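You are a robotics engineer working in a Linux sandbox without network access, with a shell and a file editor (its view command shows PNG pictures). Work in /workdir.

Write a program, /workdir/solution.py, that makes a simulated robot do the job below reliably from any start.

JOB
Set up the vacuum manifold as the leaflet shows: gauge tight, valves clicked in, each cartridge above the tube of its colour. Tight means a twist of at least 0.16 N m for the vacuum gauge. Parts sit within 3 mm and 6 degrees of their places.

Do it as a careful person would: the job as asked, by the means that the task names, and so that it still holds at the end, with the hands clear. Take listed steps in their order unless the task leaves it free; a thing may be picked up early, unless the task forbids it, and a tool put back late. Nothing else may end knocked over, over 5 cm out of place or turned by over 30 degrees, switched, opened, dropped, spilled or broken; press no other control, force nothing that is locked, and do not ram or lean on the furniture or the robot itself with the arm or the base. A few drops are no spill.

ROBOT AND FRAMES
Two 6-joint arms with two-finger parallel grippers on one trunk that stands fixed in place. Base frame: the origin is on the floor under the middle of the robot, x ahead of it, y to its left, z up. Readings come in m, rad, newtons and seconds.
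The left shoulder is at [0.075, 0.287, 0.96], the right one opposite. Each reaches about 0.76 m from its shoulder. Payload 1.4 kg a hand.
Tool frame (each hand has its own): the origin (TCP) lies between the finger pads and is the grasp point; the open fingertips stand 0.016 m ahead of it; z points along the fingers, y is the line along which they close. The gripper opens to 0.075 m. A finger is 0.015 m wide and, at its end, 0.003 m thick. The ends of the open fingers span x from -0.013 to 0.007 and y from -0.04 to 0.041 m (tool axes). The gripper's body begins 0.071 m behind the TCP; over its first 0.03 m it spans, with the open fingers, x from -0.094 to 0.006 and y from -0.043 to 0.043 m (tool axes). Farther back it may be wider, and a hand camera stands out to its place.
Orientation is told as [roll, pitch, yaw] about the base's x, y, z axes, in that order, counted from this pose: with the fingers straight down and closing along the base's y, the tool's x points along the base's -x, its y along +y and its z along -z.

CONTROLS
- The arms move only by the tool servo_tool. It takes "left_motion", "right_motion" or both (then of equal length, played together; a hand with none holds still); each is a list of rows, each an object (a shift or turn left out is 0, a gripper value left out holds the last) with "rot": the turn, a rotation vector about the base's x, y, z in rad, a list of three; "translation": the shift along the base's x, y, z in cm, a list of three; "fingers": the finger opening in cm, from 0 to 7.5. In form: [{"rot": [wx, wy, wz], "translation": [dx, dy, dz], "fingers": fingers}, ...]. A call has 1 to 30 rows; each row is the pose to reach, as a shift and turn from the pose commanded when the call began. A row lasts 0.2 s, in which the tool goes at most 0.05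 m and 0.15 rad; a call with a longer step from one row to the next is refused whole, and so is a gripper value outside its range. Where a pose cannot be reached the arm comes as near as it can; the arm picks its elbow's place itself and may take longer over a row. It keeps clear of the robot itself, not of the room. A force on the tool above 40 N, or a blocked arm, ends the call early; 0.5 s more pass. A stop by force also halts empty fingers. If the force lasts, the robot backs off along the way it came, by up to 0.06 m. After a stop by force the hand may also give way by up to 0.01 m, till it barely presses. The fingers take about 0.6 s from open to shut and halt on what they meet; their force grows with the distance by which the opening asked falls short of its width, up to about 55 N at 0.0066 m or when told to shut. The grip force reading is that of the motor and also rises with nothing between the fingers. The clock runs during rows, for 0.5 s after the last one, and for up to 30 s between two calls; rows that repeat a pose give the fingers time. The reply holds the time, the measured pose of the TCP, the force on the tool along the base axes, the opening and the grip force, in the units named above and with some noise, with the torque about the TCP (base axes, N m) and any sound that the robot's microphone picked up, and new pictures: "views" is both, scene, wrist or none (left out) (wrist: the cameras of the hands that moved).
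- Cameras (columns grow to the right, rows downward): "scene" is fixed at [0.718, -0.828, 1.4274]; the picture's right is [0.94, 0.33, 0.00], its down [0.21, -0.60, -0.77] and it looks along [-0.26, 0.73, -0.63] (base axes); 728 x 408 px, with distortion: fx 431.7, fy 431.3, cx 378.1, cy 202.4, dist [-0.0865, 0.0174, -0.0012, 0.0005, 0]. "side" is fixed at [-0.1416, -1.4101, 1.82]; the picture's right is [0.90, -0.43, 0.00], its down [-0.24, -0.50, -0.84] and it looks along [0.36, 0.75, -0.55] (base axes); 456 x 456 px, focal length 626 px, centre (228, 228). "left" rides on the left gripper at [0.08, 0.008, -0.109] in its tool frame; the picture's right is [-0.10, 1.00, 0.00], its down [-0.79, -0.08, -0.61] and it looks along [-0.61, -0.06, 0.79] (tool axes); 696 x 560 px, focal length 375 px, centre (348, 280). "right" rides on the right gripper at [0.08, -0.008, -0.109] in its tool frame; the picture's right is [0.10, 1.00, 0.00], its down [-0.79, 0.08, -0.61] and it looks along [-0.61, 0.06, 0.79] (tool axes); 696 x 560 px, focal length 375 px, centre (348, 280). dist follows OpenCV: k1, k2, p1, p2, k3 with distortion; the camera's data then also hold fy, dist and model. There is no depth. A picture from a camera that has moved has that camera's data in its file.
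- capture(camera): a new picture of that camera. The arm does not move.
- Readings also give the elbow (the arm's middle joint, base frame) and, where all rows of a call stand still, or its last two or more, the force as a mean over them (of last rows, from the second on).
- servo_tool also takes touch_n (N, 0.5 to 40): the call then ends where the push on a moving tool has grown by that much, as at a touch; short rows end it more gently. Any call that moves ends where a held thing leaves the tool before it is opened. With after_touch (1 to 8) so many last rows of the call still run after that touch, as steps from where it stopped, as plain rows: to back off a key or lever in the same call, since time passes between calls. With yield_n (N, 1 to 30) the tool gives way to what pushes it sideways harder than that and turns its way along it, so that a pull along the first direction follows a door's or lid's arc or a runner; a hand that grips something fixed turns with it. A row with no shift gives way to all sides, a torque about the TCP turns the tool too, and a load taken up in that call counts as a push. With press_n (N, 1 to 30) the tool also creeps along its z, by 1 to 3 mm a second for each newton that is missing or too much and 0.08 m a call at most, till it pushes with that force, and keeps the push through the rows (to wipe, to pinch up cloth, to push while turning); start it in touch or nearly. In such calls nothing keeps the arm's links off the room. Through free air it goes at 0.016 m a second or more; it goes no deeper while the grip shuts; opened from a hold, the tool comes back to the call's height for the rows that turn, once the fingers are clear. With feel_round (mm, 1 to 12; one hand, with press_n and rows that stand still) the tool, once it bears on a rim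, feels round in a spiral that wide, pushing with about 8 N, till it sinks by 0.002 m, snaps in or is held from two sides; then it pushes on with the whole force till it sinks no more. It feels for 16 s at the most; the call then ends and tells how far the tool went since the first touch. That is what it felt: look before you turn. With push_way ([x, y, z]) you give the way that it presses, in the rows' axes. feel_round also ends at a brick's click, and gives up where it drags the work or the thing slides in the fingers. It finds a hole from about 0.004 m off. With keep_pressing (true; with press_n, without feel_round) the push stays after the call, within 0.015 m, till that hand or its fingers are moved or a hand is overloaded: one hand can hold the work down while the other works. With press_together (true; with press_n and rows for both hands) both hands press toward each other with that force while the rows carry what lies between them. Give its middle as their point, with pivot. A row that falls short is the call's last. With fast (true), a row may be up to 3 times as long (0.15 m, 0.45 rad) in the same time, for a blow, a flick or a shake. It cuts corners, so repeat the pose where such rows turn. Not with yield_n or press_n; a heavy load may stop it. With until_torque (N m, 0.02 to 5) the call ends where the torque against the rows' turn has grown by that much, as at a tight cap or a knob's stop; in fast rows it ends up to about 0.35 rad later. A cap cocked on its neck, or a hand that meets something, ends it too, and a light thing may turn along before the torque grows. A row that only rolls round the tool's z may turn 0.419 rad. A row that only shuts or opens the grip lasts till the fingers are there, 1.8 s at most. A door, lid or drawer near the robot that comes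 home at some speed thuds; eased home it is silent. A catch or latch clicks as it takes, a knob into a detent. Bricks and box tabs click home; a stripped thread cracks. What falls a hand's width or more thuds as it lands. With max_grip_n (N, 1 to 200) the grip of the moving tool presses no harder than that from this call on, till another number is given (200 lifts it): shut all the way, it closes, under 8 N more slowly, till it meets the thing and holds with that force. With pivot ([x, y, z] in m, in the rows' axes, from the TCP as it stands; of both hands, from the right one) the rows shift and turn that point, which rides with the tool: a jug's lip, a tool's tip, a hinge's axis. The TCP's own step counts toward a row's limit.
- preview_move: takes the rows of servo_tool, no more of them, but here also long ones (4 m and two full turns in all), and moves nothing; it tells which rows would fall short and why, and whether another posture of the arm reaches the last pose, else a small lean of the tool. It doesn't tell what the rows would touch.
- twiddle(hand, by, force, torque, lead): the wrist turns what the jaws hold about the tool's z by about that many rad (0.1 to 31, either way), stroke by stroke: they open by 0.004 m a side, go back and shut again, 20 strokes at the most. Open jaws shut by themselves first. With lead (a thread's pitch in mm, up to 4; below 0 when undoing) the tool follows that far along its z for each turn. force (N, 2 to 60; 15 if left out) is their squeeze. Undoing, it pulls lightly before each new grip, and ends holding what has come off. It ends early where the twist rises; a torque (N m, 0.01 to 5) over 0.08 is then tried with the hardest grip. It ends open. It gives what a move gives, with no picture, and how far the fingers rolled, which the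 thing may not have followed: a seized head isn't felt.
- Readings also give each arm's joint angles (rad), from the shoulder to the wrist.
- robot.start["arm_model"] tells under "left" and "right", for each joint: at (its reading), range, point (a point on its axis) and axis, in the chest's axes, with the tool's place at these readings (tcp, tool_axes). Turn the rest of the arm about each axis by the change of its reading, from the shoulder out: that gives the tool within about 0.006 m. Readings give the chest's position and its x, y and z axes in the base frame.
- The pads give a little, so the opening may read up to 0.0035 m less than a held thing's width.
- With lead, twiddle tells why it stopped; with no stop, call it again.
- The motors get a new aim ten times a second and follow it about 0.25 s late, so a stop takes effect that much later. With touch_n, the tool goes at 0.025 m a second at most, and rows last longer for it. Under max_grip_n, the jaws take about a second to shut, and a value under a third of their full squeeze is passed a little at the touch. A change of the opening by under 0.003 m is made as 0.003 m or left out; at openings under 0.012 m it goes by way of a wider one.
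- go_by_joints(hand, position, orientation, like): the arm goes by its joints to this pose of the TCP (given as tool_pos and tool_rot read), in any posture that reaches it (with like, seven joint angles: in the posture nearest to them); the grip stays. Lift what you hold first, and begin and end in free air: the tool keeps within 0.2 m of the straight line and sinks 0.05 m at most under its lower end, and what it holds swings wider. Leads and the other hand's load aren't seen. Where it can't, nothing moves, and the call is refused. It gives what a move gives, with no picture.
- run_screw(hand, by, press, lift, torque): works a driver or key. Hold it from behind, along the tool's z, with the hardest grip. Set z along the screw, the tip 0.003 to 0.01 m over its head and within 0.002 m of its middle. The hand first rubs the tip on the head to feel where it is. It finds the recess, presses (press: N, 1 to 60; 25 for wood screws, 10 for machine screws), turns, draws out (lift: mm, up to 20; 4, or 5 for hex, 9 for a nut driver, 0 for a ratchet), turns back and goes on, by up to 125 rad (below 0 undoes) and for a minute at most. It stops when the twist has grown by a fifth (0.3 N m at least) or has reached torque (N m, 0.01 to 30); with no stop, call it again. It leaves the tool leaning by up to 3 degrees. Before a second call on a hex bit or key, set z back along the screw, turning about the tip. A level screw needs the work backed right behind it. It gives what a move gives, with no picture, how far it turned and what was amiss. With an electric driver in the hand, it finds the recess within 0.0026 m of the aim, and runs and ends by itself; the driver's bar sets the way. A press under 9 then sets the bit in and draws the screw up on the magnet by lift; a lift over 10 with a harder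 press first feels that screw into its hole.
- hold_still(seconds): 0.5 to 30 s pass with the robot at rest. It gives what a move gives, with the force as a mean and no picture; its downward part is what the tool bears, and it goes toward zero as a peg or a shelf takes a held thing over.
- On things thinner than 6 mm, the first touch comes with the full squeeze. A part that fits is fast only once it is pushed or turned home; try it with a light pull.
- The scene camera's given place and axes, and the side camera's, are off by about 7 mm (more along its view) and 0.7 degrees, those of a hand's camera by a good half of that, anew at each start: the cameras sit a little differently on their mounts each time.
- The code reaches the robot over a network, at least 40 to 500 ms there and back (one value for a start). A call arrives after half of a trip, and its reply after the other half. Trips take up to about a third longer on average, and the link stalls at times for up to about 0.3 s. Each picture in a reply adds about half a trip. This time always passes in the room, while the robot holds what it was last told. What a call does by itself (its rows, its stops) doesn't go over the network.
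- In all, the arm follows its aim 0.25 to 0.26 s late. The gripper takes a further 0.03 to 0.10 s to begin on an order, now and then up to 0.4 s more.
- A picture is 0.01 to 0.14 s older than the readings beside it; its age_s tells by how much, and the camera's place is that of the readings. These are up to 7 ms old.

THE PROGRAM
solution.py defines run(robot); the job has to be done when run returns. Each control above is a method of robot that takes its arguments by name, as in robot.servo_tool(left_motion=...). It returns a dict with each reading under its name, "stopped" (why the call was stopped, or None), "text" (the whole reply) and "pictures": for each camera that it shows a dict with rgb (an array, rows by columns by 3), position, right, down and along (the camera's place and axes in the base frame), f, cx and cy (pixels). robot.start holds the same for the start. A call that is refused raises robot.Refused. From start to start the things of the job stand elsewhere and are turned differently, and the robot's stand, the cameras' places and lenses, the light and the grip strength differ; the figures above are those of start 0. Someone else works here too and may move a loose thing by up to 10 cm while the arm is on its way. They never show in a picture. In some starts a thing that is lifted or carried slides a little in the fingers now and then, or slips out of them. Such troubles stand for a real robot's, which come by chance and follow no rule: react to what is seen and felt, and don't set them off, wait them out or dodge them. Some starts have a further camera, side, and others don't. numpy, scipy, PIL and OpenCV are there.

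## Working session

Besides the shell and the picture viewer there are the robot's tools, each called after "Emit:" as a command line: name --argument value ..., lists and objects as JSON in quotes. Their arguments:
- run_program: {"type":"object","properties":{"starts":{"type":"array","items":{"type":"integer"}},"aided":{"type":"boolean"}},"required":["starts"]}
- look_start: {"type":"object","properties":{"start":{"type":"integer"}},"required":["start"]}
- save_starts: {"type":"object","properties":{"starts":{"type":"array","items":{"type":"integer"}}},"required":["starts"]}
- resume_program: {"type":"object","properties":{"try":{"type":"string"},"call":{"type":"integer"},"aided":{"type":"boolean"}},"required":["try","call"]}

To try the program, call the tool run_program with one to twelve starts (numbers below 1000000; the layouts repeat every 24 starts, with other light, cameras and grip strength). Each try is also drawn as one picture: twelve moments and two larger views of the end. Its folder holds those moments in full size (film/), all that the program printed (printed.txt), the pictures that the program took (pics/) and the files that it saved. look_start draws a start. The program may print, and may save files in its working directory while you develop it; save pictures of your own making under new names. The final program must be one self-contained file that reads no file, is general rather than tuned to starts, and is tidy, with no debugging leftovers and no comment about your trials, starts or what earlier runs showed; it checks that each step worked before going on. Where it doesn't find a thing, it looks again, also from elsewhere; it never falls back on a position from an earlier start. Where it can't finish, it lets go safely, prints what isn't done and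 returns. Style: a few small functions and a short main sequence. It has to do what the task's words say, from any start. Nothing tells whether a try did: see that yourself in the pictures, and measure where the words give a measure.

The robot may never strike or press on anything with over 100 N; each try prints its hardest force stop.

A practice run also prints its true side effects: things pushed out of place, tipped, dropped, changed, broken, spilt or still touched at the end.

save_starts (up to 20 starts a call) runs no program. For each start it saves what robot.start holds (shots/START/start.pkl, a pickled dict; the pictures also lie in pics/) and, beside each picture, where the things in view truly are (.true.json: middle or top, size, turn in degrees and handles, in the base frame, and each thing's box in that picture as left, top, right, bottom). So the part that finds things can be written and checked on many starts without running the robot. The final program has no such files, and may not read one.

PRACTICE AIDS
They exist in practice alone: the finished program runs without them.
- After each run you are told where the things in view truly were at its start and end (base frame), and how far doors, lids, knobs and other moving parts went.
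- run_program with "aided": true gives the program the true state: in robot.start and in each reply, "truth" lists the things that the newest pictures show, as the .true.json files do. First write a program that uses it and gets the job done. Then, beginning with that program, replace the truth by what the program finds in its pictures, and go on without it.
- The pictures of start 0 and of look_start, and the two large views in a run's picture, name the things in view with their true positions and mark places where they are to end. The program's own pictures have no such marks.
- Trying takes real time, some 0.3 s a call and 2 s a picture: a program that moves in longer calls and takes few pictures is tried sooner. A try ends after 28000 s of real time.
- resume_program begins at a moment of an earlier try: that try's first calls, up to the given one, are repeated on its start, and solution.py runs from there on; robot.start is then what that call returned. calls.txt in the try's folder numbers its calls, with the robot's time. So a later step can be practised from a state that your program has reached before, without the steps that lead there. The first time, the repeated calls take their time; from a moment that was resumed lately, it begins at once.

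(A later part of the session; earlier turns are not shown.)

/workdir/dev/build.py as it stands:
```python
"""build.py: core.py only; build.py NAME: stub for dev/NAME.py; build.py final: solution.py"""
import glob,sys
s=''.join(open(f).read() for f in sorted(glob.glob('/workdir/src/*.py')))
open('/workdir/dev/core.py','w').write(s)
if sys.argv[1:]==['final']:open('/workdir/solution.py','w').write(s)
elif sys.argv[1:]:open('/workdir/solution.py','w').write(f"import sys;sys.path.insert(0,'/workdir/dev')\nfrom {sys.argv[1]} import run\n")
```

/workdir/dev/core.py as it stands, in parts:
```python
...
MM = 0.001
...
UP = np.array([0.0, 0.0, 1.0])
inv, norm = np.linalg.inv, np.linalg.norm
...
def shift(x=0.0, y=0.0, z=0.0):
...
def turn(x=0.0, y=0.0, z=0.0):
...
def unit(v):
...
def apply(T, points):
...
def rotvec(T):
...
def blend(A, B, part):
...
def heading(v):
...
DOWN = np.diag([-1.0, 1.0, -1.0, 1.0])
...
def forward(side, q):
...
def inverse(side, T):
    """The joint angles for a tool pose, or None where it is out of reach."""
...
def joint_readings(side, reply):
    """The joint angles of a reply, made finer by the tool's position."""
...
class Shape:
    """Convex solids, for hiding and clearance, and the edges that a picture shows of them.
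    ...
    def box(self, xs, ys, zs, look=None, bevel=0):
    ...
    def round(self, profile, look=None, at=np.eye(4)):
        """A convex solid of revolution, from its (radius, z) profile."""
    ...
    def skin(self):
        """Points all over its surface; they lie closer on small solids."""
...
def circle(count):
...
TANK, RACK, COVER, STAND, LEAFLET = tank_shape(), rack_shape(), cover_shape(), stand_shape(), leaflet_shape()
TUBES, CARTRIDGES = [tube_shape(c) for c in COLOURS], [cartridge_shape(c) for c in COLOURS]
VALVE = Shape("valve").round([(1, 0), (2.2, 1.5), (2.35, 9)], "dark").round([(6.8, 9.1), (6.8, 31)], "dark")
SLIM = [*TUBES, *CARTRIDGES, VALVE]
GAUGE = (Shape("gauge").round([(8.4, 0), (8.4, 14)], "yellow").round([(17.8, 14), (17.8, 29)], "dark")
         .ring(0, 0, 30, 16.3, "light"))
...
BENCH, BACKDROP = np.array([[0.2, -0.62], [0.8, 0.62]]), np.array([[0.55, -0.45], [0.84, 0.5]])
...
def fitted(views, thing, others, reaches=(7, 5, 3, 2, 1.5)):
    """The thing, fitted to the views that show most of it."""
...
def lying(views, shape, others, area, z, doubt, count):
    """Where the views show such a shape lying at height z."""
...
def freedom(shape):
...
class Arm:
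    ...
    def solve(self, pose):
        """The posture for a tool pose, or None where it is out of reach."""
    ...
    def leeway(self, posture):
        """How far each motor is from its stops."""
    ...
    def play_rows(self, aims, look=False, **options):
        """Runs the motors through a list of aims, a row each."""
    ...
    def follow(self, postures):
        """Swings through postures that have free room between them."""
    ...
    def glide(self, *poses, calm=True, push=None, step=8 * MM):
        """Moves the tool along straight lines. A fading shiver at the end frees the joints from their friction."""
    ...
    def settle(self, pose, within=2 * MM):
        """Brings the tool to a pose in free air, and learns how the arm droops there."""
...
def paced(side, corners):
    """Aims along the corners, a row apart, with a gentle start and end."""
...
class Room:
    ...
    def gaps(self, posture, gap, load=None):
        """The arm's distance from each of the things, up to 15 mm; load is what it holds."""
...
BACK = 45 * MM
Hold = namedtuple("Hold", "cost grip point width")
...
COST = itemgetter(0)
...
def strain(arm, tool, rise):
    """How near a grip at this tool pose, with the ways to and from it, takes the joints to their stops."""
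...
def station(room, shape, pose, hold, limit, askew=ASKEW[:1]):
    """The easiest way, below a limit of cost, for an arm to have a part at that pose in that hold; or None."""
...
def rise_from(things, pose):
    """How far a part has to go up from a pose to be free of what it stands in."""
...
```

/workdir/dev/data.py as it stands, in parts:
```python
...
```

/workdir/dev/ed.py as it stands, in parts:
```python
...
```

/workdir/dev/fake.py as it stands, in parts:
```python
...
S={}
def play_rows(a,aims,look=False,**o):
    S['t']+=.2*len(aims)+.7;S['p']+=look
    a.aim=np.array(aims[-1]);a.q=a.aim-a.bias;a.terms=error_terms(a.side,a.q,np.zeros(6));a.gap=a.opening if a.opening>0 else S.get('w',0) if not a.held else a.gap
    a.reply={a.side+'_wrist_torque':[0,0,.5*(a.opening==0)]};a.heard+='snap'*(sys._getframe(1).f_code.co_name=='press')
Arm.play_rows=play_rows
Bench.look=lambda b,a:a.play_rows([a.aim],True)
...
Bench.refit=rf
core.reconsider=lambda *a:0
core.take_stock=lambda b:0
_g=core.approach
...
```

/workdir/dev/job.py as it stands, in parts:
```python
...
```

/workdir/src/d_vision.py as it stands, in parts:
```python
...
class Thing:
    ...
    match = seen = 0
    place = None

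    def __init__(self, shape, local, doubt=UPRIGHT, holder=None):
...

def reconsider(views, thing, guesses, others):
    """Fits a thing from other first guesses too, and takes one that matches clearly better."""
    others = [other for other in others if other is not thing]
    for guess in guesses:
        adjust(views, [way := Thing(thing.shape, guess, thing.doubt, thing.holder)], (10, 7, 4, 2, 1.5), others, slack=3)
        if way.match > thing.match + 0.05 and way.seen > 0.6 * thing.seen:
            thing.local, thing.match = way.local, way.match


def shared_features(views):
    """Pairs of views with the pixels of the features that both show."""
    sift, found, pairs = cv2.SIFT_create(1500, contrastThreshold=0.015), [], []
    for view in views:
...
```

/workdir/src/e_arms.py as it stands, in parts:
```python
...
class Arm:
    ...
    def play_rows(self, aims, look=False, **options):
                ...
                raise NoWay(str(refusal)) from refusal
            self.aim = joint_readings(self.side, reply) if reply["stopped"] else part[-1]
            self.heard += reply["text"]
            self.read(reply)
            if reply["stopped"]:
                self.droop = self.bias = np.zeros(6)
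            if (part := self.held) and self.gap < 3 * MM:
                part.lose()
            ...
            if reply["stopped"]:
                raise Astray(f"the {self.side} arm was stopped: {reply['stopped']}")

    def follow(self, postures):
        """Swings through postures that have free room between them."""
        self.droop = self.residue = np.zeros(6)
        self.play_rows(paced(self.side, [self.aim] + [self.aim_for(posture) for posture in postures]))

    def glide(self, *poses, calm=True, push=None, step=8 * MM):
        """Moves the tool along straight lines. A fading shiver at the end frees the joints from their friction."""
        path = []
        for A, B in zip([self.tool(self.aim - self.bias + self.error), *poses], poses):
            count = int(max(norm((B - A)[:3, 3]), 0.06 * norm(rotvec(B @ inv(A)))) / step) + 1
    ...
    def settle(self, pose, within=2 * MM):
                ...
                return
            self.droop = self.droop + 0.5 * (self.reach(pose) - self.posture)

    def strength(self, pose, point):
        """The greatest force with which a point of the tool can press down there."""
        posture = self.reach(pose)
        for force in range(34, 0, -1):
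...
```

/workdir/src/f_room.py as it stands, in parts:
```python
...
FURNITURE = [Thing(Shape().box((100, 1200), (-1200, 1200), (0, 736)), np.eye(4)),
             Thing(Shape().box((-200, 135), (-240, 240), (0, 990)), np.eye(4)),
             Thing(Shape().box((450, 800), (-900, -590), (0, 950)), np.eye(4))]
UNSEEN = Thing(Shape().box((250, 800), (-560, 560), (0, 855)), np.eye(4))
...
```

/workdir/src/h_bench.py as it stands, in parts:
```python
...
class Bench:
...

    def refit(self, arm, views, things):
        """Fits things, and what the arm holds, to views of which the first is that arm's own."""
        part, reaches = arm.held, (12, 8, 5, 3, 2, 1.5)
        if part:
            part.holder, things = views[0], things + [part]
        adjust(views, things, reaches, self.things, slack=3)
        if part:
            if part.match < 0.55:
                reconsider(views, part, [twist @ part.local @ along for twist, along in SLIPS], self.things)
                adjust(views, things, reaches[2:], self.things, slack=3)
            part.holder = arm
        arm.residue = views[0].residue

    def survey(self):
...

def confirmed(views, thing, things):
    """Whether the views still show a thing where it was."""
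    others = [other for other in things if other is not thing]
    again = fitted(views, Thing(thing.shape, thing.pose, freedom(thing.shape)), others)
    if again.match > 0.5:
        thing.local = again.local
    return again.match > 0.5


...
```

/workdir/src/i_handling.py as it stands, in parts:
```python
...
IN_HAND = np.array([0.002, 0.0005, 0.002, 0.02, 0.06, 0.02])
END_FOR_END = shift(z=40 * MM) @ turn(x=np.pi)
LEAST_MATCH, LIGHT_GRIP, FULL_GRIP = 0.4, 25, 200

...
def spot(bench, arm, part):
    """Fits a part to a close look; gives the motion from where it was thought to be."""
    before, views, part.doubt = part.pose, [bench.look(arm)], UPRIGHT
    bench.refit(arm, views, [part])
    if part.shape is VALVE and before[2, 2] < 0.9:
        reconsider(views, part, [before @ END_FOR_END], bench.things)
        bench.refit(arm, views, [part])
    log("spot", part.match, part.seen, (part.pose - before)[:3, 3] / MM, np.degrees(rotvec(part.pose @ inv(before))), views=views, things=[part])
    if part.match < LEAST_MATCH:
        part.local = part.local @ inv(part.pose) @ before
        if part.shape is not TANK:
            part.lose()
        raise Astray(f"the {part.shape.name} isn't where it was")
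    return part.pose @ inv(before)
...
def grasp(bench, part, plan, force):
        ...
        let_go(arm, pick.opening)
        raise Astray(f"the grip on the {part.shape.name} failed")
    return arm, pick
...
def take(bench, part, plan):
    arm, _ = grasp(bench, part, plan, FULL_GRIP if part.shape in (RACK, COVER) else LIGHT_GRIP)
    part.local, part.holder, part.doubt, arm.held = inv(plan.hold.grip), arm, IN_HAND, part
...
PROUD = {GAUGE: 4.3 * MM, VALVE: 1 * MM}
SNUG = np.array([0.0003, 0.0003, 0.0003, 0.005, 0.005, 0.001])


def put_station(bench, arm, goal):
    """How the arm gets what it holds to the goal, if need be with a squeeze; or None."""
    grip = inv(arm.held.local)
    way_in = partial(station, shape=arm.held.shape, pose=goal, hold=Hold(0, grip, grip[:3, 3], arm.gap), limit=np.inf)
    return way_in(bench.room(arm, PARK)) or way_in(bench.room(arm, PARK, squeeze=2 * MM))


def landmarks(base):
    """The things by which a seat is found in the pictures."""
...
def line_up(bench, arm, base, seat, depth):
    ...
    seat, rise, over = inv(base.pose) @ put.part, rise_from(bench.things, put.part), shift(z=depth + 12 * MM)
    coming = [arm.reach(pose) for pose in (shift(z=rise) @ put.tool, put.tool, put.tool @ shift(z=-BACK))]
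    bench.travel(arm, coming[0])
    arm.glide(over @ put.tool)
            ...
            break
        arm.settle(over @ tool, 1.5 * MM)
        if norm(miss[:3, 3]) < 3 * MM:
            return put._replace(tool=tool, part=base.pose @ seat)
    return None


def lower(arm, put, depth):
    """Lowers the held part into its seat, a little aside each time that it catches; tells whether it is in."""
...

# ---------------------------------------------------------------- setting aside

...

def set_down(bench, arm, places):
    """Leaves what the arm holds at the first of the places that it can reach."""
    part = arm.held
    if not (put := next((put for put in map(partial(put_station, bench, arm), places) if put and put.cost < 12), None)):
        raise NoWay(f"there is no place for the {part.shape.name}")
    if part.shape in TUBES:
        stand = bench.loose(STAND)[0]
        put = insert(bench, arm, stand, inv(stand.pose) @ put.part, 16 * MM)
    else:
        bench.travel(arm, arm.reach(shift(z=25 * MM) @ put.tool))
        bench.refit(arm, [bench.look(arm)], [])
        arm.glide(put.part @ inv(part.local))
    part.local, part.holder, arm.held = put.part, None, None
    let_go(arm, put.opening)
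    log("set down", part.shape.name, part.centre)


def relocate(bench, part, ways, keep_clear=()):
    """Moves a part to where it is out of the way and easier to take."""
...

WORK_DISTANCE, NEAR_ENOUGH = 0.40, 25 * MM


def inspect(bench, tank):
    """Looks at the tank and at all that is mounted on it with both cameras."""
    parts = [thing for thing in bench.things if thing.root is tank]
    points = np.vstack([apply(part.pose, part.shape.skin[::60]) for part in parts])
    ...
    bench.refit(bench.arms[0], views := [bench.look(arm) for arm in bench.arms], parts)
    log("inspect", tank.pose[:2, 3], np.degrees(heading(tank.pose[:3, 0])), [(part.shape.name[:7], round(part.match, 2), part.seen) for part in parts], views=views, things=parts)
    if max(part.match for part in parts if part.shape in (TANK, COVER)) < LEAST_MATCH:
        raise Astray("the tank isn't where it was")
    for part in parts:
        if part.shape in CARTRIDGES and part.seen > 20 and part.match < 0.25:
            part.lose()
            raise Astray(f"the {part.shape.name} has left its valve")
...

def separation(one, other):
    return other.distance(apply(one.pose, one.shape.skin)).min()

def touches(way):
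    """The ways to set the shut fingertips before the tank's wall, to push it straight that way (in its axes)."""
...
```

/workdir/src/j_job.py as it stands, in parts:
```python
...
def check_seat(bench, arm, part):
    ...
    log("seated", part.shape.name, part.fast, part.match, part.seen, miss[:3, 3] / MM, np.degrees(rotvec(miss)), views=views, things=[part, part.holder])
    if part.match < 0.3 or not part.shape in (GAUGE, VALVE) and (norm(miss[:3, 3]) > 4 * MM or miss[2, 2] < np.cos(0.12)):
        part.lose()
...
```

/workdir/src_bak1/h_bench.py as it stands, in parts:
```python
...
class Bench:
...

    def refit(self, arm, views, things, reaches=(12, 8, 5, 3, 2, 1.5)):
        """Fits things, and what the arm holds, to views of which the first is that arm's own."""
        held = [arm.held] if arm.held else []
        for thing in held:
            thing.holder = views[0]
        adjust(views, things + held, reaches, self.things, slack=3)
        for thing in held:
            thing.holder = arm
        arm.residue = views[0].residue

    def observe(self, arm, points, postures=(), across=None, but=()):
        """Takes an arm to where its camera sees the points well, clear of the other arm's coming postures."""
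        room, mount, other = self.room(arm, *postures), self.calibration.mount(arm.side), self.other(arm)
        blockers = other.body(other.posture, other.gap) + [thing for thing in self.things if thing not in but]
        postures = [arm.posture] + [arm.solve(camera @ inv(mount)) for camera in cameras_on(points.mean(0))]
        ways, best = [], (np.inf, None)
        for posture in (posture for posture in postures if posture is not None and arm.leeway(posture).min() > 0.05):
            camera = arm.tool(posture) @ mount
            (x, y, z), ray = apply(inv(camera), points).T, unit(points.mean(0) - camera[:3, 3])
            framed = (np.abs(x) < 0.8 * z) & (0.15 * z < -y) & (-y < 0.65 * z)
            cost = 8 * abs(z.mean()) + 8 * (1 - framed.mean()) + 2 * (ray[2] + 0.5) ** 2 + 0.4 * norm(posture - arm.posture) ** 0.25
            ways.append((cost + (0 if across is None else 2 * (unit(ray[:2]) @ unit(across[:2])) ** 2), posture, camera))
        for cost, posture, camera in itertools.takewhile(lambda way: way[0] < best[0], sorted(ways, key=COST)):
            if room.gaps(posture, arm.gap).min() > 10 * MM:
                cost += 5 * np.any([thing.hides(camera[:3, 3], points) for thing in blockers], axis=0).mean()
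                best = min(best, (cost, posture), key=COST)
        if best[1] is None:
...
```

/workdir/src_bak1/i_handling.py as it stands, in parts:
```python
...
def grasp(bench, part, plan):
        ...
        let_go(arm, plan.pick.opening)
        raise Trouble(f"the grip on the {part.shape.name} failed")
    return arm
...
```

```bash
cd /workdir/dev; cp -r ../src ../src_bak_0900; python3 - <<'E'
from ed import sub
# ---- valve direction
sub('d_vision.py','''def reconsider(views, thing, guesses, others):
    """Fits a thing from other first guesses too, and takes one that matches clearly better."""
    others = [other for other in others if other is not thing]
    for guess in guesses:
        adjust(views, [way := Thing(thing.shape, guess, thing.doubt, thing.holder)], (10, 7, 4, 2, 1.5), others, slack=3)
        if way.match > thing.match + 0.05 and way.seen > 0.6 * thing.seen:
            thing.local, thing.match = way.local, way.match
''','''def reconsider(views, thing, guesses, others):
    """Fits a thing from other first guesses too, and takes one that matches clearly better."""
    others = [other for other in others if other is not thing]
    for guess in guesses:
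        adjust(views, [way := Thing(thing.shape, guess, thing.doubt, thing.holder)], (10, 7, 4, 2, 1.5), others, slack=3)
        if thing.shape is VALVE and (guess @ inv(thing.local))[:3, :3].trace() < 0:
            better = stem_match(views, way, others) > stem_match(views, thing, others) + 0.45
        else:
            better = way.match > thing.match + 0.05 and way.seen > 0.6 * thing.seen
        if better:
            thing.local, thing.match = way.local, way.match
''')
s=open('/workdir/src/d_vision.py').read()
a=s.index('def reconsider(');b=s.index('def shared_features')if 'def shared_features' in s else len(s)
s=s[:a]+'''def alternative(views, thing, guess, others):
    """The same thing, fitted from another first guess."""
    way = Thing(thing.shape, guess, thing.doubt, thing.holder)
    adjust(views, [way], (10, 7, 4, 2, 1.5), [other for other in others if other is not thing], slack=3)
    return way


def stem_match(views, valve, others):
    """How well the views bear out a valve's stem; nan where they hardly show it."""
    matches = []
    for view in views:
        edges = visible_edges(view, valve, others)
        stem = apply(inv(valve.pose), edges[0])[:, 2] < 8.9 * MM
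        offsets, strengths = edge_offsets(view, *(column[stem] for column in edges), 2.5)
        matches += list(strengths * (np.abs(offsets) < 1.3))
    return np.mean(matches) if len(matches) > 5 else np.nan


def check_ends(views, valve, others):
    """Takes a valve as lying end for end if its stem is clearly at the other end."""
    others = [other for other in others if other is not valve]
    if (match := stem_match(views, valve, others)) < 0.5:
        way = alternative(views, valve, valve.local @ shift(z=40 * MM) @ turn(x=np.pi), others)
        if stem_match(views, way, others) > match + 0.45:
            log("flipped")
            valve.local, valve.match = way.local, way.match
'''+('\n\n'+s[b:] if b<len(s) else '')
open('/workdir/src/d_vision.py','w').write(s)
sub('h_bench.py','''    def refit(self, arm, views, things):
        """Fits things, and what the arm holds, to views of which the first is that arm's own."""
        part, reaches = arm.held, (12, 8, 5, 3, 2, 1.5)
        if part:
            part.holder, things = views[0], things + [part]
        adjust(views, things, reaches, self.things, slack=3)
        if part:
            if part.match < 0.55:
                reconsider(views, part, [twist @ part.local @ along for twist, along in SLIPS], self.things)
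                adjust(views, things, reaches[2:], self.things, slack=3)
            part.holder = arm
        arm.residue = views[0].residue
''','''    def refit(self, arm, views, things, reaches=(12, 8, 5, 3, 2, 1.5)):
        """Fits things, and what the arm holds, to views of which the first is that arm's own."""
        if part := arm.held:
            part.holder, things = views[0], things + [part]
        adjust(views, things, reaches, self.things, slack=3)
        if part and part.match < 0.55:
            for guess in [twist @ part.local @ along for twist, along in SLIPS]:
                way = alternative(views, part, guess, self.things)
                if way.match > part.match + 0.05 and way.seen > 0.6 * part.seen:
                    part.local, part.match = way.local, way.match
            adjust(views, things, reaches[2:], self.things, slack=3)
        for thing in things:
            if thing.shape is VALVE and not thing.mounted:
                check_ends(views, thing, self.things)
        if part:
            part.holder = arm
        arm.residue = views[0].residue

    def assembly(self, thing):
        """A thing and all that is mounted on it, ready to be fitted as one."""
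        parts = [part for part in self.things if part is not thing and part.root is thing]
        for part in parts:
            part.doubt = SNUG
        thing.doubt = UPRIGHT
        return [thing] + parts
''')
sub('d_vision.py','KNOWN = ','SNUG = np.array([0.0003, 0.0003, 0.0003, 0.005, 0.005, 0.001])\nKNOWN = ')
sub('i_handling.py','SNUG = np.array([0.0003, 0.0003, 0.0003, 0.005, 0.005, 0.001])\n','')
sub('i_handling.py','END_FOR_END = shift(z=40 * MM) @ turn(x=np.pi)\n','')
sub('i_handling.py','''    before, views, part.doubt = part.pose, [bench.look(arm)], UPRIGHT
    bench.refit(arm, views, [part])
    if part.shape is VALVE and before[2, 2] < 0.9:
        reconsider(views, part, [before @ END_FOR_END], bench.things)
        bench.refit(arm, views, [part])
''','''    before, parts = part.pose, bench.assembly(part)
    bench.refit(arm, views := [bench.look(arm)], parts)
''')
sub('i_handling.py','''views=views, things=[part])
    if part.match < LEAST_MATCH:
        part.local = part.local @ inv(part.pose) @ before
        if part.shape is not TANK:
            part.lose()
''','''views=views, things=parts)
    if best_match(parts) < LEAST_MATCH:
        part.local = part.local @ inv(part.pose) @ before
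        if len(parts) == 1:
            part.lose()
''')
sub('h_bench.py','''def confirmed(views, thing, things):
    """Whether the views still show a thing where it was."""
    others = [other for other in things if other is not thing]
    again = fitted(views, Thing(thing.shape, thing.pose, freedom(thing.shape)), others)
    if again.match > 0.5:
        thing.local = again.local
    return again.match > 0.5
''','''def best_match(parts):
    """How well an assembly is borne out: by its base or, in its stead, by the cover."""
    return max(part.match for part in parts if part is parts[0] or part.shape is COVER and part.seen > 50)


def confirmed(views, thing, things):
    """Whether the views still show a thing, or the cover on it, about where it was."""
    face = next((other for other in things if other.holder is thing and other.shape is COVER), thing)
    others = [other for other in things if other is not face]
    again = fitted(views, Thing(face.shape, face.pose, freedom(face.shape)), others)
    if again.match < 0.5 and face is not thing:
        ways = lying(views, COVER, [other for other in others if other.root is not thing], BENCH, face.pose[2, 3], UPRIGHT, 3)
        again = max([again] + [way for way in ways if way.pose[:3, 0] @ face.pose[:3, 0] > 0], key=lambda way: way.match)
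    if again.match > 0.5:
        thing.local = again.pose @ inv(face.pose) @ thing.pose
    return again.match > 0.5
''')
# ---- desync
sub('e_arms.py','''            self.aim = joint_readings(self.side, reply) if reply["stopped"] else part[-1]
            self.heard += reply["text"]
            self.read(reply)
            if reply["stopped"]:
                self.droop = self.bias = np.zeros(6)
''','''            self.aim, short = part[-1], "out of reach" in reply["text"]
            self.heard += reply["text"]
            self.read(reply)
            if reply["stopped"] or short:
                self.relax()
''')
sub('e_arms.py','''                raise Astray(f"the {self.side} arm was stopped: {reply['stopped']}")
''','''                raise Astray(f"the {self.side} arm was stopped: {reply['stopped']}")
            if short:
                raise NoWay(f"the {self.side} arm can't go there")

    def relax(self):
        """Aims the motors at where they are, after a call that didn't end as it was told."""
        self.aim, self.droop, self.bias = self.q, np.zeros(6), np.zeros(6)
        position, orientation, like = (self.reply[self.side + name] for name in ("_tool_pos", "_tool_rot", "_joint angles"))
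        with suppress(self.robot.Refused):
            self.read(self.robot.go_by_joints(hand=self.side, position=list(position), orientation=list(orientation), like=list(like)))
''')
sub('e_arms.py','''            self.droop = self.droop + 0.5 * (self.reach(pose) - self.posture)
''','''            self.droop = self.droop + 0.5 * (self.reach(pose) - self.posture)
        if norm((self.pose - pose)[:3, 3]) > 6 * MM:
            self.relax()
            raise Trouble(f"something holds the {self.side} arm back")
''')
sub('f_room.py','''             Thing(Shape().box((-200, 135), (-240, 240), (0, 990)), np.eye(4)),
''','''             Thing(Shape().box((-200, 130), (-350, 350), (0, 1015)).box((-200, 178), (-600, 600), (0, 875)), np.eye(4)),
''')
sub('i_handling.py','''        raise Astray(f"the grip on the {part.shape.name} failed")''','''        raise Trouble(f"the grip on the {part.shape.name} failed")''')
sub('j_job.py','part.match < 0.3 or not part.shape in (GAUGE, VALVE) and','part.match < 0.2 or part.shape not in (GAUGE, VALVE) and')
E
grep -n "reconsider\|END_FOR_END" ../src/*.py; grep -n "def dump" -A22 util.py
```

```text
65:def dump(o,f):Pk(open(f,'wb')).dump(o)
66-def undump(f,robot=None):u=Up(open(f,'rb'));u.robot=robot;return u.load()
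```

```bash
cd /workdir/dev; python3 - <<'E'
from ed import sub
f='/workdir/src/i_handling.py'
s=open(f).read()
def between(s,a,b,new):
    i=s.index(a);j=s.index(b,i) if b else len(s);return s[:i]+new+s[j:]
s=between(s,'ASIDE = ','def put_station','''ASIDE = np.vstack([np.zeros(3), 1.5 * MM * circle(6)])
PROUD = {GAUGE: 4.3 * MM}
TILTS = (-5, 40, 1, 1), (-5, 18, 1, 1), (4, 18, 1, 1), (4, 6, 1, 0), (2, -23, 1, 0), (0, -25, 0, 0)


''')
s=s.replace('''def landmarks(base):''','''def way_in(room, put, depth):
    """The tool poses that take the held part through its seat's mouth. The rack goes in rolled, its far end first."""
    arm, grip, ways = room.arm, inv(put.part) @ put.tool, []
    far = -np.sign(grip[0, 3])
    for roll in (0.45, -0.45) if arm.held.shape is RACK else ():
        poses = [put.part @ shift(far * x * MM, 0, depth + z * MM) @ turn(y=0.1 * far * dipped) @ turn(x=roll * rolled) @ grip
                 for x, z, rolled, dipped in TILTS]
        postures = [arm.solve(pose) for pose in poses]
        if all(posture is not None and room.gaps(posture, arm.gap).min() > 0 for posture in postures):
            ways.append((-min(arm.leeway(posture).min() for posture in postures), poses))
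    return min(ways, key=COST)[1] if ways else [shift(z=depth + z * MM) @ put.tool for z in (2.5, -1)]


def landmarks(base):''')
s=s.replace('''    way_in = partial(station, shape=arm.held.shape, pose=goal, hold=Hold(0, grip, grip[:3, 3], arm.gap), limit=np.inf)
    return way_in(bench.room(arm, PARK)) or way_in(bench.room(arm, PARK, squeeze=2 * MM))''','''    station_in = partial(station, shape=arm.held.shape, pose=goal, hold=Hold(0, grip, grip[:3, 3], arm.gap), limit=np.inf)
    return station_in(bench.room(arm, PARK)) or station_in(bench.room(arm, PARK, squeeze=2 * MM))''')
s=s.replace('''    coming = [arm.reach(pose) for pose in (shift(z=rise) @ put.tool, put.tool, put.tool @ shift(z=-BACK))]
''','''    poses = shift(z=rise) @ put.tool, put.tool, put.tool @ shift(z=-BACK), *way_in(bench.room(arm, PARK), put, depth)[::4]
    coming = [arm.reach(pose) for pose in poses]
''')
s=s.replace('''        arm.settle(over @ tool, 1.5 * MM)
        if norm(miss[:3, 3]) < 3 * MM:
            return put._replace(tool=tool, part=base.pose @ seat)
''','''        if norm(miss[:3, 3]) < 3 * MM:
            return put._replace(tool=tool, part=base.pose @ seat)
        arm.settle(over @ tool, 1.5 * MM)
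''')
s=between(s,'def lower(','# ---------------------------------------------------------------- setting aside','''def lower(bench, arm, put, depth, asides):
    """Lowers the held part into its seat, a little aside each time that it catches; tells whether it is in."""
    def sinks(poses, height):
        for way, push in (poses, None), (poses[-1:], (-2 * UP, arm.held.local[:3, 3])):
            arm.glide(*way, push=push, step=4 * MM)
            log("  lowered", height / MM, bool(push), (arm.held.pose - put.part)[:3, 3] / MM, np.degrees(rotvec(arm.held.pose @ inv(put.part))))
            if (arm.held.pose - put.part)[2, 3] < height - 2 * MM * (not push):
                return True
        return False

    path = way_in(bench.room(arm), put, depth)
    inside = min(depth - 2.2 * MM, (path[-1] - put.tool)[2, 3] + 5 * MM)
    for aside in asides:
        first, *onward, last = [shift(*aside) @ pose for pose in (*path, shift(z=-MM) @ put.tool)]
        arm.settle(first, 0.8 * MM)
        if sinks(onward, inside) and sinks([last], PROUD.get(arm.held.shape, MM) + 2 * MM):
            return True
        arm.glide(shift(z=depth + 5 * MM) @ last, calm=False)
    arm.glide(shift(z=depth + 12 * MM) @ put.tool)
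    return False


def insert(bench, arm, base, seat, depth):
    """Puts the held part into a seat of that depth; gives the tool's station."""
    for spread in 1, 1, 2, 2:
        if (put := line_up(bench, arm, base, seat, depth)) and lower(bench, arm, put, depth, spread * ASIDE):
            return put
    raise NoWay(f"the {arm.held.shape.name} doesn't go in")


''')
s=s.replace('''    arm, _ = grasp(bench, part, plan, FULL_GRIP if''','''    arm, part.source = grasp(bench, part, plan, FULL_GRIP if''')
s=between(s,'def set_down(','def relocate(','''def set_down(bench, arm, places):
    """Leaves what the arm holds at the first of the places that it can reach, or else where it came from."""
    part = arm.held
    put = next((put for put in map(partial(put_station, bench, arm), places) if put and put.cost < 12), part.source)
    if part.shape in TUBES and put is not part.source:
        stand = bench.loose(STAND)[0]
        put = insert(bench, arm, stand, inv(stand.pose) @ put.part, 16 * MM)
    else:
        bench.travel(arm, arm.reach(shift(z=rise_from(bench.things, put.part)) @ put.tool))
        bench.refit(arm, [bench.look(arm)], [])
        arm.glide(put.tool if put is part.source else put.part @ inv(part.local))
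    part.local, part.holder, arm.held = put.part, None, None
    let_go(arm, put.opening)
    log("set down", part.shape.name, part.centre)


''')
s=between(s,'WORK_DISTANCE, NEAR_ENOUGH','def separation','''WORK_DISTANCE, NEAR_ENOUGH, FEET = 0.40, 25 * MM, 116 * MM


def inspect(bench, tank):
    """Looks at the tank and at all that is mounted on it with both cameras."""
    parts = bench.assembly(tank)
    points = np.vstack([apply(part.pose, part.shape.skin[::60]) for part in parts])
    for arm in bench.arms:
        bench.observe(arm, points, but=parts)
    before, views = tank.local, [bench.look(arm) for arm in bench.arms]
    for reaches in (12, 8, 5, 3, 2, 1.5), (35, 25, 18, 12, 8, 5, 3, 2, 1.5):
        bench.refit(bench.arms[0], views, parts, reaches)
        log("inspect", tank.pose[:2, 3], np.degrees(heading(tank.pose[:3, 0])), (tank.pose - before)[:2, 3] / MM, [(part.shape.name[:7], round(part.match, 2), part.seen) for part in parts], views=views, things=parts)
        if best_match(parts) > 0.55:
            break
    if best_match(parts) < LEAST_MATCH:
        tank.local = before
        raise Astray("the tank isn't where it was")
    for part in parts:
        if part.shape in CARTRIDGES and part.seen > 20 and part.match < 0.25:
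            part.lose()
            raise Astray(f"the {part.shape.name} has left its valve")


def slide(bench, arm, tank, goal, force, opening):
    """Slides the tank, which the hand grips or touches, over the table to the goal."""
    start = arm.pose
    end = goal @ inv(tank.pose) @ start
    way = (end - start)[:3, 3]
    try:
        arm.glide(end, calm=False, push=(force * unit(way), np.zeros(3)), step=5 * MM)
    finally:
        tank.local = blend(tank.pose, goal, (arm.pose - start)[:3, 3] @ way / (way @ way))
    log("slid", way / MM, (arm.pose - start)[:3, 3] / MM, np.degrees(rotvec(arm.pose @ inv(start))))
    let_go(arm, opening)
    inspect(bench, tank)


def draw_near(bench, tank):
    """Draws the open tank towards the robot, so that the hands reach its top and the parts behind it."""
    stands = [thing for thing in bench.things if thing.shape is STAND]
    ghosts = (Thing(TANK, shift(x=-way) @ tank.pose) for way in np.arange(0, tank.pose[0, 3] - WORK_DISTANCE, 5 * MM))
    lane = list(itertools.takewhile(lambda ghost: all(separation(stand, ghost) > 8 * MM for stand in stands), ghosts))
    if len(lane) * 5 * MM < NEAR_ENOUGH or any(thing.shape is COVER and thing.holder for thing in bench.kit):
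        return
    lane, bench.home = lane[::-6], tank.pose if bench.home is None else bench.home
    for part in [thing for thing in bench.things if thing.shape in (*SLIM, GAUGE, COVER) and not thing.holder]:
        need = (8 if part.shape is COVER else 22) * MM
        if separation(part, lane[0]) < need or min(separation(part, ghost) for ghost in lane) < 6 * MM:
            relocate(bench, part, picks(bench, part, 25), lane)
    if not (plan := plan_for(bench, tank, lane[0].pose)[0]):
        raise Astray("no hand gets at the tank")
    arm, pick = grasp(bench, tank, plan, FULL_GRIP)
    slide(bench, arm, tank, lane[0].pose, 9.5, pick.opening)


''')
s=between(s,'def touches(',None,'''def touches(end, front):
    """The ways to set the shut fingertips before one end of the tank's front wall."""
    point = np.array([100 * end, 47.5 * front, 50]) * MM
    before = shift(*point) @ turn(z=-front * np.pi / 2) @ shift(x=-10 * MM)
    return [Hold(2 * yaw ** 2 + (lean - 1.2) ** 2, before @ turn(z=yaw) @ turn(y=-lean) @ DOWN @ turn(z=spin) @ shift(z=-16 * MM), point, 0)
            for yaw in (0, -0.4, 0.4, -0.8, 0.8) for lean in (0.5, 0.7, 0.9, 1.1) for spin in (0, -0.8, 0.8, -1.57, 1.57)]


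def push_end(bench, tank, end, front, step):
    """Pushes one end of the tank away by a step; the tank turns about its other feet."""
    pivot = tank.pose @ shift(x=-end * FEET)
    motion = pivot @ turn(z=-end * front * step / (2 * FEET)) @ inv(pivot)
    plans = [(plan.cost + strain(plan.room.arm, motion @ plan.pick.tool, 0), plan) for plan in picks(bench, tank, 25, touches(end, front))]
    cost, plan = min(plans, key=COST, default=(np.inf, None))
    if cost == np.inf:
        raise Astray("no hand gets at the tank")
    arm, pick = plan.room.arm, approach(bench, tank, plan._replace(pick=plan.pick._replace(opening=2 * MM)))
    arm.glide(shift(*-10 * MM * front * tank.pose[:3, 1]) @ pick.tool, calm=False)
    slide(bench, arm, tank, motion @ tank.pose, 6, pick.opening)


def push_back(bench):
    """Walks the tank back to where it stood, one end at a time."""
    for _ in range(8) if bench.home is not None else ():
        tank, front = bench.loose(TANK)[0], -np.sign(bench.home[0, 1])
        misses = {end: front * apply(inv(bench.home) @ tank.pose, (end * FEET, 0, 0))[1] for end in (1, -1)}
        end = max(misses, key=misses.get)
        log("push back", misses[1] / MM, misses[-1] / MM, (tank.pose - bench.home)[:2, 3] / MM)
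        if misses[end] < NEAR_ENOUGH:
            return
        push_end(bench, tank, end, front, min(misses[end] - 5 * MM, misses[end] - misses[-end] + 45 * MM))
''')
open(f,'w').write(s)
sub('d_vision.py','    place = None\n','    place = source = None\n')
sub('j_job.py','''    inspect(bench, tank)
''','''    inspect(bench, tank)
    push_back(bench)
''')
E
python3 build.py; export OMP_NUM_THREADS=1; (python3 fake.py 0 1 2 3 4 5 6 7 8 9 10 11 > f1.txt 2>&1 &); python3 fake.py 12 13 14 15 > f2.txt 2>&1; cat f1.txt f2.txt
```

```text
0 raR0 taL0 tuR0 
   !!the red tube doesn't go in @insert<mount
 
   !!the red tube doesn't go in @insert<set_down<empty_hands
 
   !!the red tube doesn't go in @insert<set_down<empty_hands
 
   !!the red tube doesn't go in @insert<set_down<empty_hands
 sim 1415 pics 43 cpu 35
1 raL0 taL0 tuR0 
   !!the red tube doesn't go in @insert<mount
 
   !!the red tube doesn't go in @insert<set_down<empty_hands
 
   !!the red tube doesn't go in @insert<set_down<empty_hands
 
   !!the red tube doesn't go in @insert<set_down<empty_hands
 sim 1409 pics 43 cpu 28
2 raL0 taR0 tuR0 
   !!the red tube doesn't go in @insert<mount
 
   !!the red tube doesn't go in @insert<set_down<empty_hands
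 
   !!the red tube doesn't go in @insert<set_down<empty_hands
 
   !!the red tube doesn't go in @insert<set_down<empty_hands
 sim 1415 pics 43 cpu 30
3 raL0 taL0 tuR0 
   !!the red tube doesn't go in @insert<mount
 
   !!the red tube doesn't go in @insert<set_down<empty_hands
 
   !!the red tube doesn't go in @insert<set_down<empty_hands
 
   !!the red tube doesn't go in @insert<set_down<empty_hands
 sim 1415 pics 43 cpu 30
12 raR0 taL0 tuR0 
   !!the red tube doesn't go in @insert<mount
 
   !!the red tube doesn't go in @insert<set_down<empty_hands
 
   !!the red tube doesn't go in @insert<set_down<empty_hands
 
   !!the red tube doesn't go in @insert<set_down<empty_hands
 sim 1418 pics 43 cpu 29
13 raL0 taL0 tuR0 
   !!the red tube doesn't go in @insert<mount
 
   !!the red tube doesn't go in @insert<set_down<empty_hands
 
   !!the red tube doesn't go in @insert<set_down<empty_hands
 
   !!the red tube doesn't go in @insert<set_down<empty_hands
 sim 1410 pics 43 cpu 36
14 raR0 taR0 tuR0 
   !!the red tube doesn't go in @insert<mount
 
   !!the red tube doesn't go in @insert<set_down<empty_hands
 
   !!the red tube doesn't go in @insert<set_down<empty_hands
 
   !!the red tube doesn't go in @insert<set_down<empty_hands
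 sim 1410 pics 43 cpu 28
15 raL0 taL0 tuR0 
   !!the red tube doesn't go in @insert<mount
 
   !!the red tube doesn't go in @insert<set_down<empty_hands
 
   !!the red tube doesn't go in @insert<set_down<empty_hands
 
   !!the red tube doesn't go in @insert<set_down<empty_hands
 sim 1409 pics 43 cpu 33
```

```bash
cd /workdir/dev; pkill -f fake.py; python3 - <<'E'
from ed import sub
sub('/workdir/dev/fake.py','a.q=a.aim-a.bias;','a.q=a.aim-a.bias\n    if sys._getframe(2).f_code.co_name=="sinks" and sys._getframe(2).f_locals["push"]:a.q=inverse(a.side,shift(z=-.002)@forward(a.side,a.q))\n    ')
sub('/workdir/dev/fake.py',"core.reconsider=lambda *a:0\n","_w=core.way_in\ndef w(room,put,depth):\n    r=_w(room,put,depth)\n    if room.arm.held.shape is RACK:S['o'].append('T%d'%len(r))\n    return r\ncore.way_in=w\n")
E
export OMP_NUM_THREADS=1; (python3 fake.py 0 1 2 3 4 5 6 7 8 9 10 11 > f1.txt 2>&1 &); (python3 fake.py 12 13 14 15 16 17 18 19 20 21 22 23 > f2.txt 2>&1 &) ; sleep 400; cat f1.txt f2.txt
```

```text
0 raR0 T6 T6 taL0 tuR0 tuR0 tuR0 tuR0 tuR0 coL2 v coL2 gaL0 S21/6 vaR2 vaL0F34 vaR3 v vaR6 vaL0F34 vaR3 v vaR8 vaR8 v vaR4 
   !!no valve is to be seen @loose<fetch<mount
 
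   !!no valve is to be seen @loose<fetch<mount
 
   !!no valve is to be seen @loose<fetch<mount
 
   !!no valve is to be seen @loose<fetch<mount
 sim 812 pics 93 cpu 107
1 raL0 T6 T6 taL0 tuR0 tuR0 tuR0 tuR0 tuR0 coL2 gaR0 S26/11 vaR4 vaL0F34 vaR11 vaR0F33 vaR3 vaR6 vaR7 caR1 caR1 caR3 caL7 caR3 taL0 taR0 sim 1100 pics 125 cpu 124
2 raL0 T6 T6 taR0 tuR0 tuR0 tuR0 tuR0 tuR0 coL10 gaL0 S21/6 vaL1 vaR2 vaL0F34 vaR9 vaL0F34 vaR7 vaL0F34 vaR8 vaL0F34 caR13 caR3 caR1 caR1 caR1 taR0 taR0 sim 1137 pics 131 cpu 122
12 raR0 T6 T6 taL0 tuR0 tuR0 tuR0 tuR0 tuR0 coL1 v coL3 gaL0 S20/5 vaR2 vaL0F34 vaR2 vaL0F34 vaR11 vaR7 v vaR4 vaR0F33 
   !!no hand gets at the valve @relocate<fetch<mount
 
   !!no hand gets at the valve @relocate<fetch<mount
 
   !!no hand gets at the valve @relocate<fetch<mount
 
   !!no hand gets at the valve @relocate<fetch<mount
 sim 779 pics 90 cpu 152
13 raL0 T6 T6 taL0 tuR0 tuL0 tuR0 tuR0 tuR0 coL2 gaL0 S22/7 vaR1 vaL0F34 vaR2 vaL0F34 vaR2 vaL0F34 vaR7 v vaR3 vaL0F34 vaR9 v vaR3 vaL0F34 caL4 caR0 caR7 caR1 caR1 taL0 taR0 sim 1232 pics 140 cpu 185
```

```bash
cd /workdir/dev; cat > expK.py <<'E'
from harness import *
def run(robot):
    b=begin(robot,stock=True);a=b.arms[0];r=CUR['robot']
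    home=a.pose
    a.settle(shift(z=.01)@home)
    for goal in (shift(-.2,0.05,-.06)@home,shift(-.19,.2,-.16)@home):
        try:
            q=inverse(a.side,goal);a.play_rows(paced(a.side,[a.aim,q]))
            print('no short',brief(a.reply))
        except Trouble as t:print('T',t,brief(a.reply)[:700])
        print('aim-q',(a.aim-a.q).round(3),a.pose[:3,3])
        try:
            a.follow([a.reach(home)]);a.glide(home);print('back',((a.pose-home)[:3,3]/MM).round(1),(a.aim-a.q).round(3))
        except Trouble as t:print('T2',t)
E
python3 build.py expK
```

```text
(no output)
```

Emit:
run_program --starts '[0]' --aided true

```text
start 0: the program ran to its end; ended at 20 s after 8 calls; force stops 0; side effects: none; picture: runs/034_start0/film.png
truly, at the start (base frame, m): collection rack middle [0.39, -0.043, 0.786], turned -83.0 degrees; manifold cover middle [0.453, 0.272, 0.765], turned 175.0 degrees; collection tube middle [0.496, -0.339, 0.783], turned -90.0 degrees; sorbent cartridge middle [0.452, -0.46, 0.748], turned -20.0 degrees; collection tube middle [0.497, -0.219, 0.783], turned -90.0 degrees; sorbent cartridge middle [0.615, -0.321, 0.748], turned 68.0 degrees; collection tube middle [0.495, -0.379, 0.783], turned -90.0 degrees; sorbent cartridge middle [0.339, -0.234, 0.748], turned 109.0 degrees; collection tube middle [0.496, -0.259, 0.783], turned -90.0 degrees; sorbent cartridge middle [0.589, -0.218, 0.748], turned 165.0 degrees; collection tube middle [0.496, -0.299, 0.783], turned -90.0 degrees; sorbent cartridge middle [0.373, -0.335, 0.748], turned -28.0 degrees; vacuum gauge middle [0.675, 0.284, 0.755], turned 133.0 degrees; flow valve middle [0.609, -0.42, 0.747], turned 141.0 degrees; flow valve middle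 [0.37, -0.288, 0.747], turned -24.0 degrees; flow valve middle [0.515, -0.185, 0.747], turned -1.0 degrees
truly, at the end (base frame, m): collection rack middle [0.39, -0.043, 0.786], turned -83.0 degrees; manifold cover middle [0.453, 0.272, 0.765], turned 175.0 degrees; collection tube middle [0.496, -0.339, 0.783], turned -90.0 degrees; sorbent cartridge middle [0.452, -0.46, 0.748], turned -20.0 degrees; collection tube middle [0.497, -0.219, 0.783], turned -90.0 degrees; sorbent cartridge middle [0.615, -0.321, 0.748], turned 68.0 degrees; collection tube middle [0.495, -0.379, 0.783], turned -90.0 degrees; sorbent cartridge middle [0.339, -0.234, 0.748], turned 109.0 degrees; collection tube middle [0.496, -0.259, 0.783], turned -90.0 degrees; sorbent cartridge middle [0.589, -0.218, 0.748], turned 165.0 degrees; collection tube middle [0.496, -0.299, 0.783], turned -90.0 degrees; sorbent cartridge middle [0.373, -0.335, 0.748], turned -28.0 degrees; vacuum gauge middle [0.675, 0.284, 0.755], turned 133.0 degrees; flow valve middle [0.609, -0.42, 0.747], turned 141.0 degrees; flow valve middle [0.37, -0.288, 0.747], turned -24.0 degrees; flow valve middle [0.515, -0.185, 0.747], turned -1.0 degrees
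no short t: 5.7 | left_ft_force: [0.3, -0.4, -0.6] | left_wrist_torque: [-0.01, 0.03, -0.03] | left_finger_gap: 0.075 | left_grasp_force: 0.0 | right_ft_force: [-0.1, -0.2, 0.8] | right_wrist_torque: [-0.01, 0.03, 0.0] | right_finger_gap: 0.075 | right_grasp_force: 0.1 | left joints allow a turn about the tool's z of: [2.269, -0.524]
aim-q [ 0.004 -0.006  0.005 -0.001  0.005  0.009] [0.0514 0.1092 0.9352]
back [-1.1 -0.8 -0. ] [-0.003 -0.     0.    -0.001 -0.002  0.   ]
T the left arm can't go there t: 14.1 | left_ft_force: [-1.0, 0.4, -0.5] | left_wrist_torque: [0.04, -0.01, -0.03] | left_finger_gap: 0.075 | left_grasp_force: 0.0 | right_ft_force: [0.1, 0.6, 0.3] | right_wrist_torque: [0.04, -0.01, 0.02] | right_finger_gap: 0.075 | right_grasp_force: 0.0
aim-q [-0.002  0.     0.    -0.    -0.002 -0.001] [0.1324 0.2214 0.9313]
back [ 0.2 -0.2 -0.4] [-0.    -0.002  0.     0.001  0.     0.   ]
```

```bash
cd /workdir/dev; sleep 560; tail -n +10 f1.txt | grep -v '^ *$'; tail -n +10 f2.txt| grep -v '^ *$'
```

```text
1 raL0 T6 T6 taL0 tuR0 tuR0 tuR0 tuR0 tuR0 coL2 gaR0 S26/11 vaR4 vaL0F34 vaR11 vaR0F33 vaR3 vaR6 vaR7 caR1 caR1 caR3 caL7 caR3 taL0 taR0 sim 1100 pics 125 cpu 124
2 raL0 T6 T6 taR0 tuR0 tuR0 tuR0 tuR0 tuR0 coL10 gaL0 S21/6 vaL1 vaR2 vaL0F34 vaR9 vaL0F34 vaR7 vaL0F34 vaR8 vaL0F34 caR13 caR3 caR1 caR1 caR1 taR0 taR0 sim 1137 pics 131 cpu 122
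3 raL0 T6 T6 taL0 tuR0 tuR0 tuR0 tuR0 tuR0 coL1 v coL1 gaL0 S22/7 vaR1 vaL0F34 vaR6 vaL0F34 vaR2 vaL0F34 vaR3 vaR0F33 vaR7 v vaR7 caR3 v caR1 caR2 caR7 caR5 caR1 taL0 taL0 taL0 
   !!the right arm finds no free way @route<travel<tr<observe<inspect<slide<push_end<push_back
 sim 1292 pics 145 cpu 208
4 raL0 T6 T6 vaR3 v taL0 tuR1 tuR0 tuR0 tuR0 tuR0 coL3 gaL0 S22/7 vaR10 vaL0F34 vaR1 vaL0F34 vaR5 vaL0F34 vaR4 vaL0F34 vaR3 v vaR4 vaL0F34 caL3 caL3 caR3 caR3 caR1 taL0 taR1 
   !!the right arm finds no free way @route<travel<tr<observe<inspect<slide<push_end<push_back
 taL0 sim 1271 pics 143 cpu 124
5 raL0 T6 T6 caR1 v vaL2 v taR0 tuR0 tuR0 tuR0 tuR0 tuR0 coL2 gaL0 S21/6 vaR2 vaL0F34 vaR9 vaR0F33 vaR3 vaR0F33 vaL4 vaR0F34 vaR3 v vaR3 vaR0F34 caR1 caR3 caR3 v caR3 caL4 caR4 taL0 taR0 
   !!the right arm finds no free way @route<travel<tr<observe<inspect<slide<push_end<push_back
   !!the right arm finds no free way @route<travel<tr<observe<inspect
   !!the right arm finds no free way @route<travel<tr<observe<inspect
   !!the right arm finds no free way @route<travel<tr<observe<inspect
 sim 1216 pics 144 cpu 114
6 raL0 T6 T6 taL0 tuR1 tuL0 tuR0 tuR0 tuR0 coL3 gaL0 S25/10 vaR4 vaL0F34 vaR12 vaL0F34 vaL7 
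   !!the right arm finds no free way @route<travel<tr<approach<g<grasp<take<fetch<mount
 vaL9 
   !!the right arm finds no free way @route<travel<tr<approach<g<grasp<take<fetch<mount
 vaL9 
   !!the right arm finds no free way @route<travel<tr<approach<g<grasp<take<fetch<mount
 vaL11 
   !!the right arm finds no free way @route<travel<tr<approach<g<grasp<take<fetch<mount
 sim 622 pics 69 cpu 139
13 raL0 T6 T6 taL0 tuR0 tuL0 tuR0 tuR0 tuR0 coL2 gaL0 S22/7 vaR1 vaL0F34 vaR2 vaL0F34 vaR2 vaL0F34 vaR7 v vaR3 vaL0F34 vaR9 v vaR3 vaL0F34 caL4 caR0 caR7 caR1 caR1 taL0 taR0 sim 1232 pics 140 cpu 185
14 raR0 T6 T6 taR0 tuR0 tuR0 tuR0 tuR0 tuR0 coL1 gaL0 S18/3 vaR1 vaL0F34 vaR1 vaR12 vaR6 vaR0F34 vaR12 vaR0F34 caR2 caR6 v caL1 caR7 caR1 caR5 v caL1 taL0 taL0 taL0 sim 1209 pics 137 cpu 126
15 raL0 T6 T6 taL0 tuR0 tuR0 tuR0 tuR0 tuR0 coL1 gaL0 S27/12 vaR1 vaL0F34 vaR2 vaL0F34 vaR5 vaL0F34 vaR2 vaL0F34 vaL6 v vaL4 caL2 caR10 caR2 caR1 caR4 taL0 taR0 sim 1190 pics 134 cpu 129
16 raR0 T6 T6 vaL3 v taL0 tuR0 tuR0 tuR0 tuR0 tuR0 coL2 gaR0 S26/11 vaR1 vaL0F34 vaR3 vaR0F34 vaR2 vaR0F34 vaR2 vaR0F34 vaL5 vaR0F34 caR1 caR4 caR2 caR1 caR1 taL0 taL0 sim 1186 pics 137 cpu 97
17 raR0 T6 T6 caR8 v vaL3 v taL0 tuR0 tuR0 tuR0 tuR0 tuR0 coL2 gaL0 S20/5 vaR1 vaL0F34 vaR2 vaL0F34 vaL8 vaL0F34 vaR7 v vaR3 vaR0F33 vaR9 v vaR3 vaR0F34 caR1 caR3 caL4 caR3 caR3 taL0 taR0 taR0 sim 1276 pics 149 cpu 142
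18 raL0 T6 T6 vaR3 v taR0 tuR0 tuR0 tuR0 tuR0 tuR0 coL1 gaL0 S21/6 vaR2 vaL0F34 vaR7 vaL0F34 vaR5 vaR0F33 vaR1 vaL0F34 vaR3 vaL0F33 caR3 v caR1 caR1 caL1 caR3 caR1 taR0 taR0 sim 1229 pics 140 cpu 109
19 raL0 T6 T6 taL0 tuR0 tuR0 tuR0 tuR0 tuR0 coL3 gaL0 S27/12 vaL1 vaR2 vaL0F34 vaR2 vaL0F34 vaR5 vaL0F34 vaL4 v vaL4 caR4 caR1 caR3 caR3 caR3 taL0 taR1 taL0 sim 1197 pics 134 cpu 100
```

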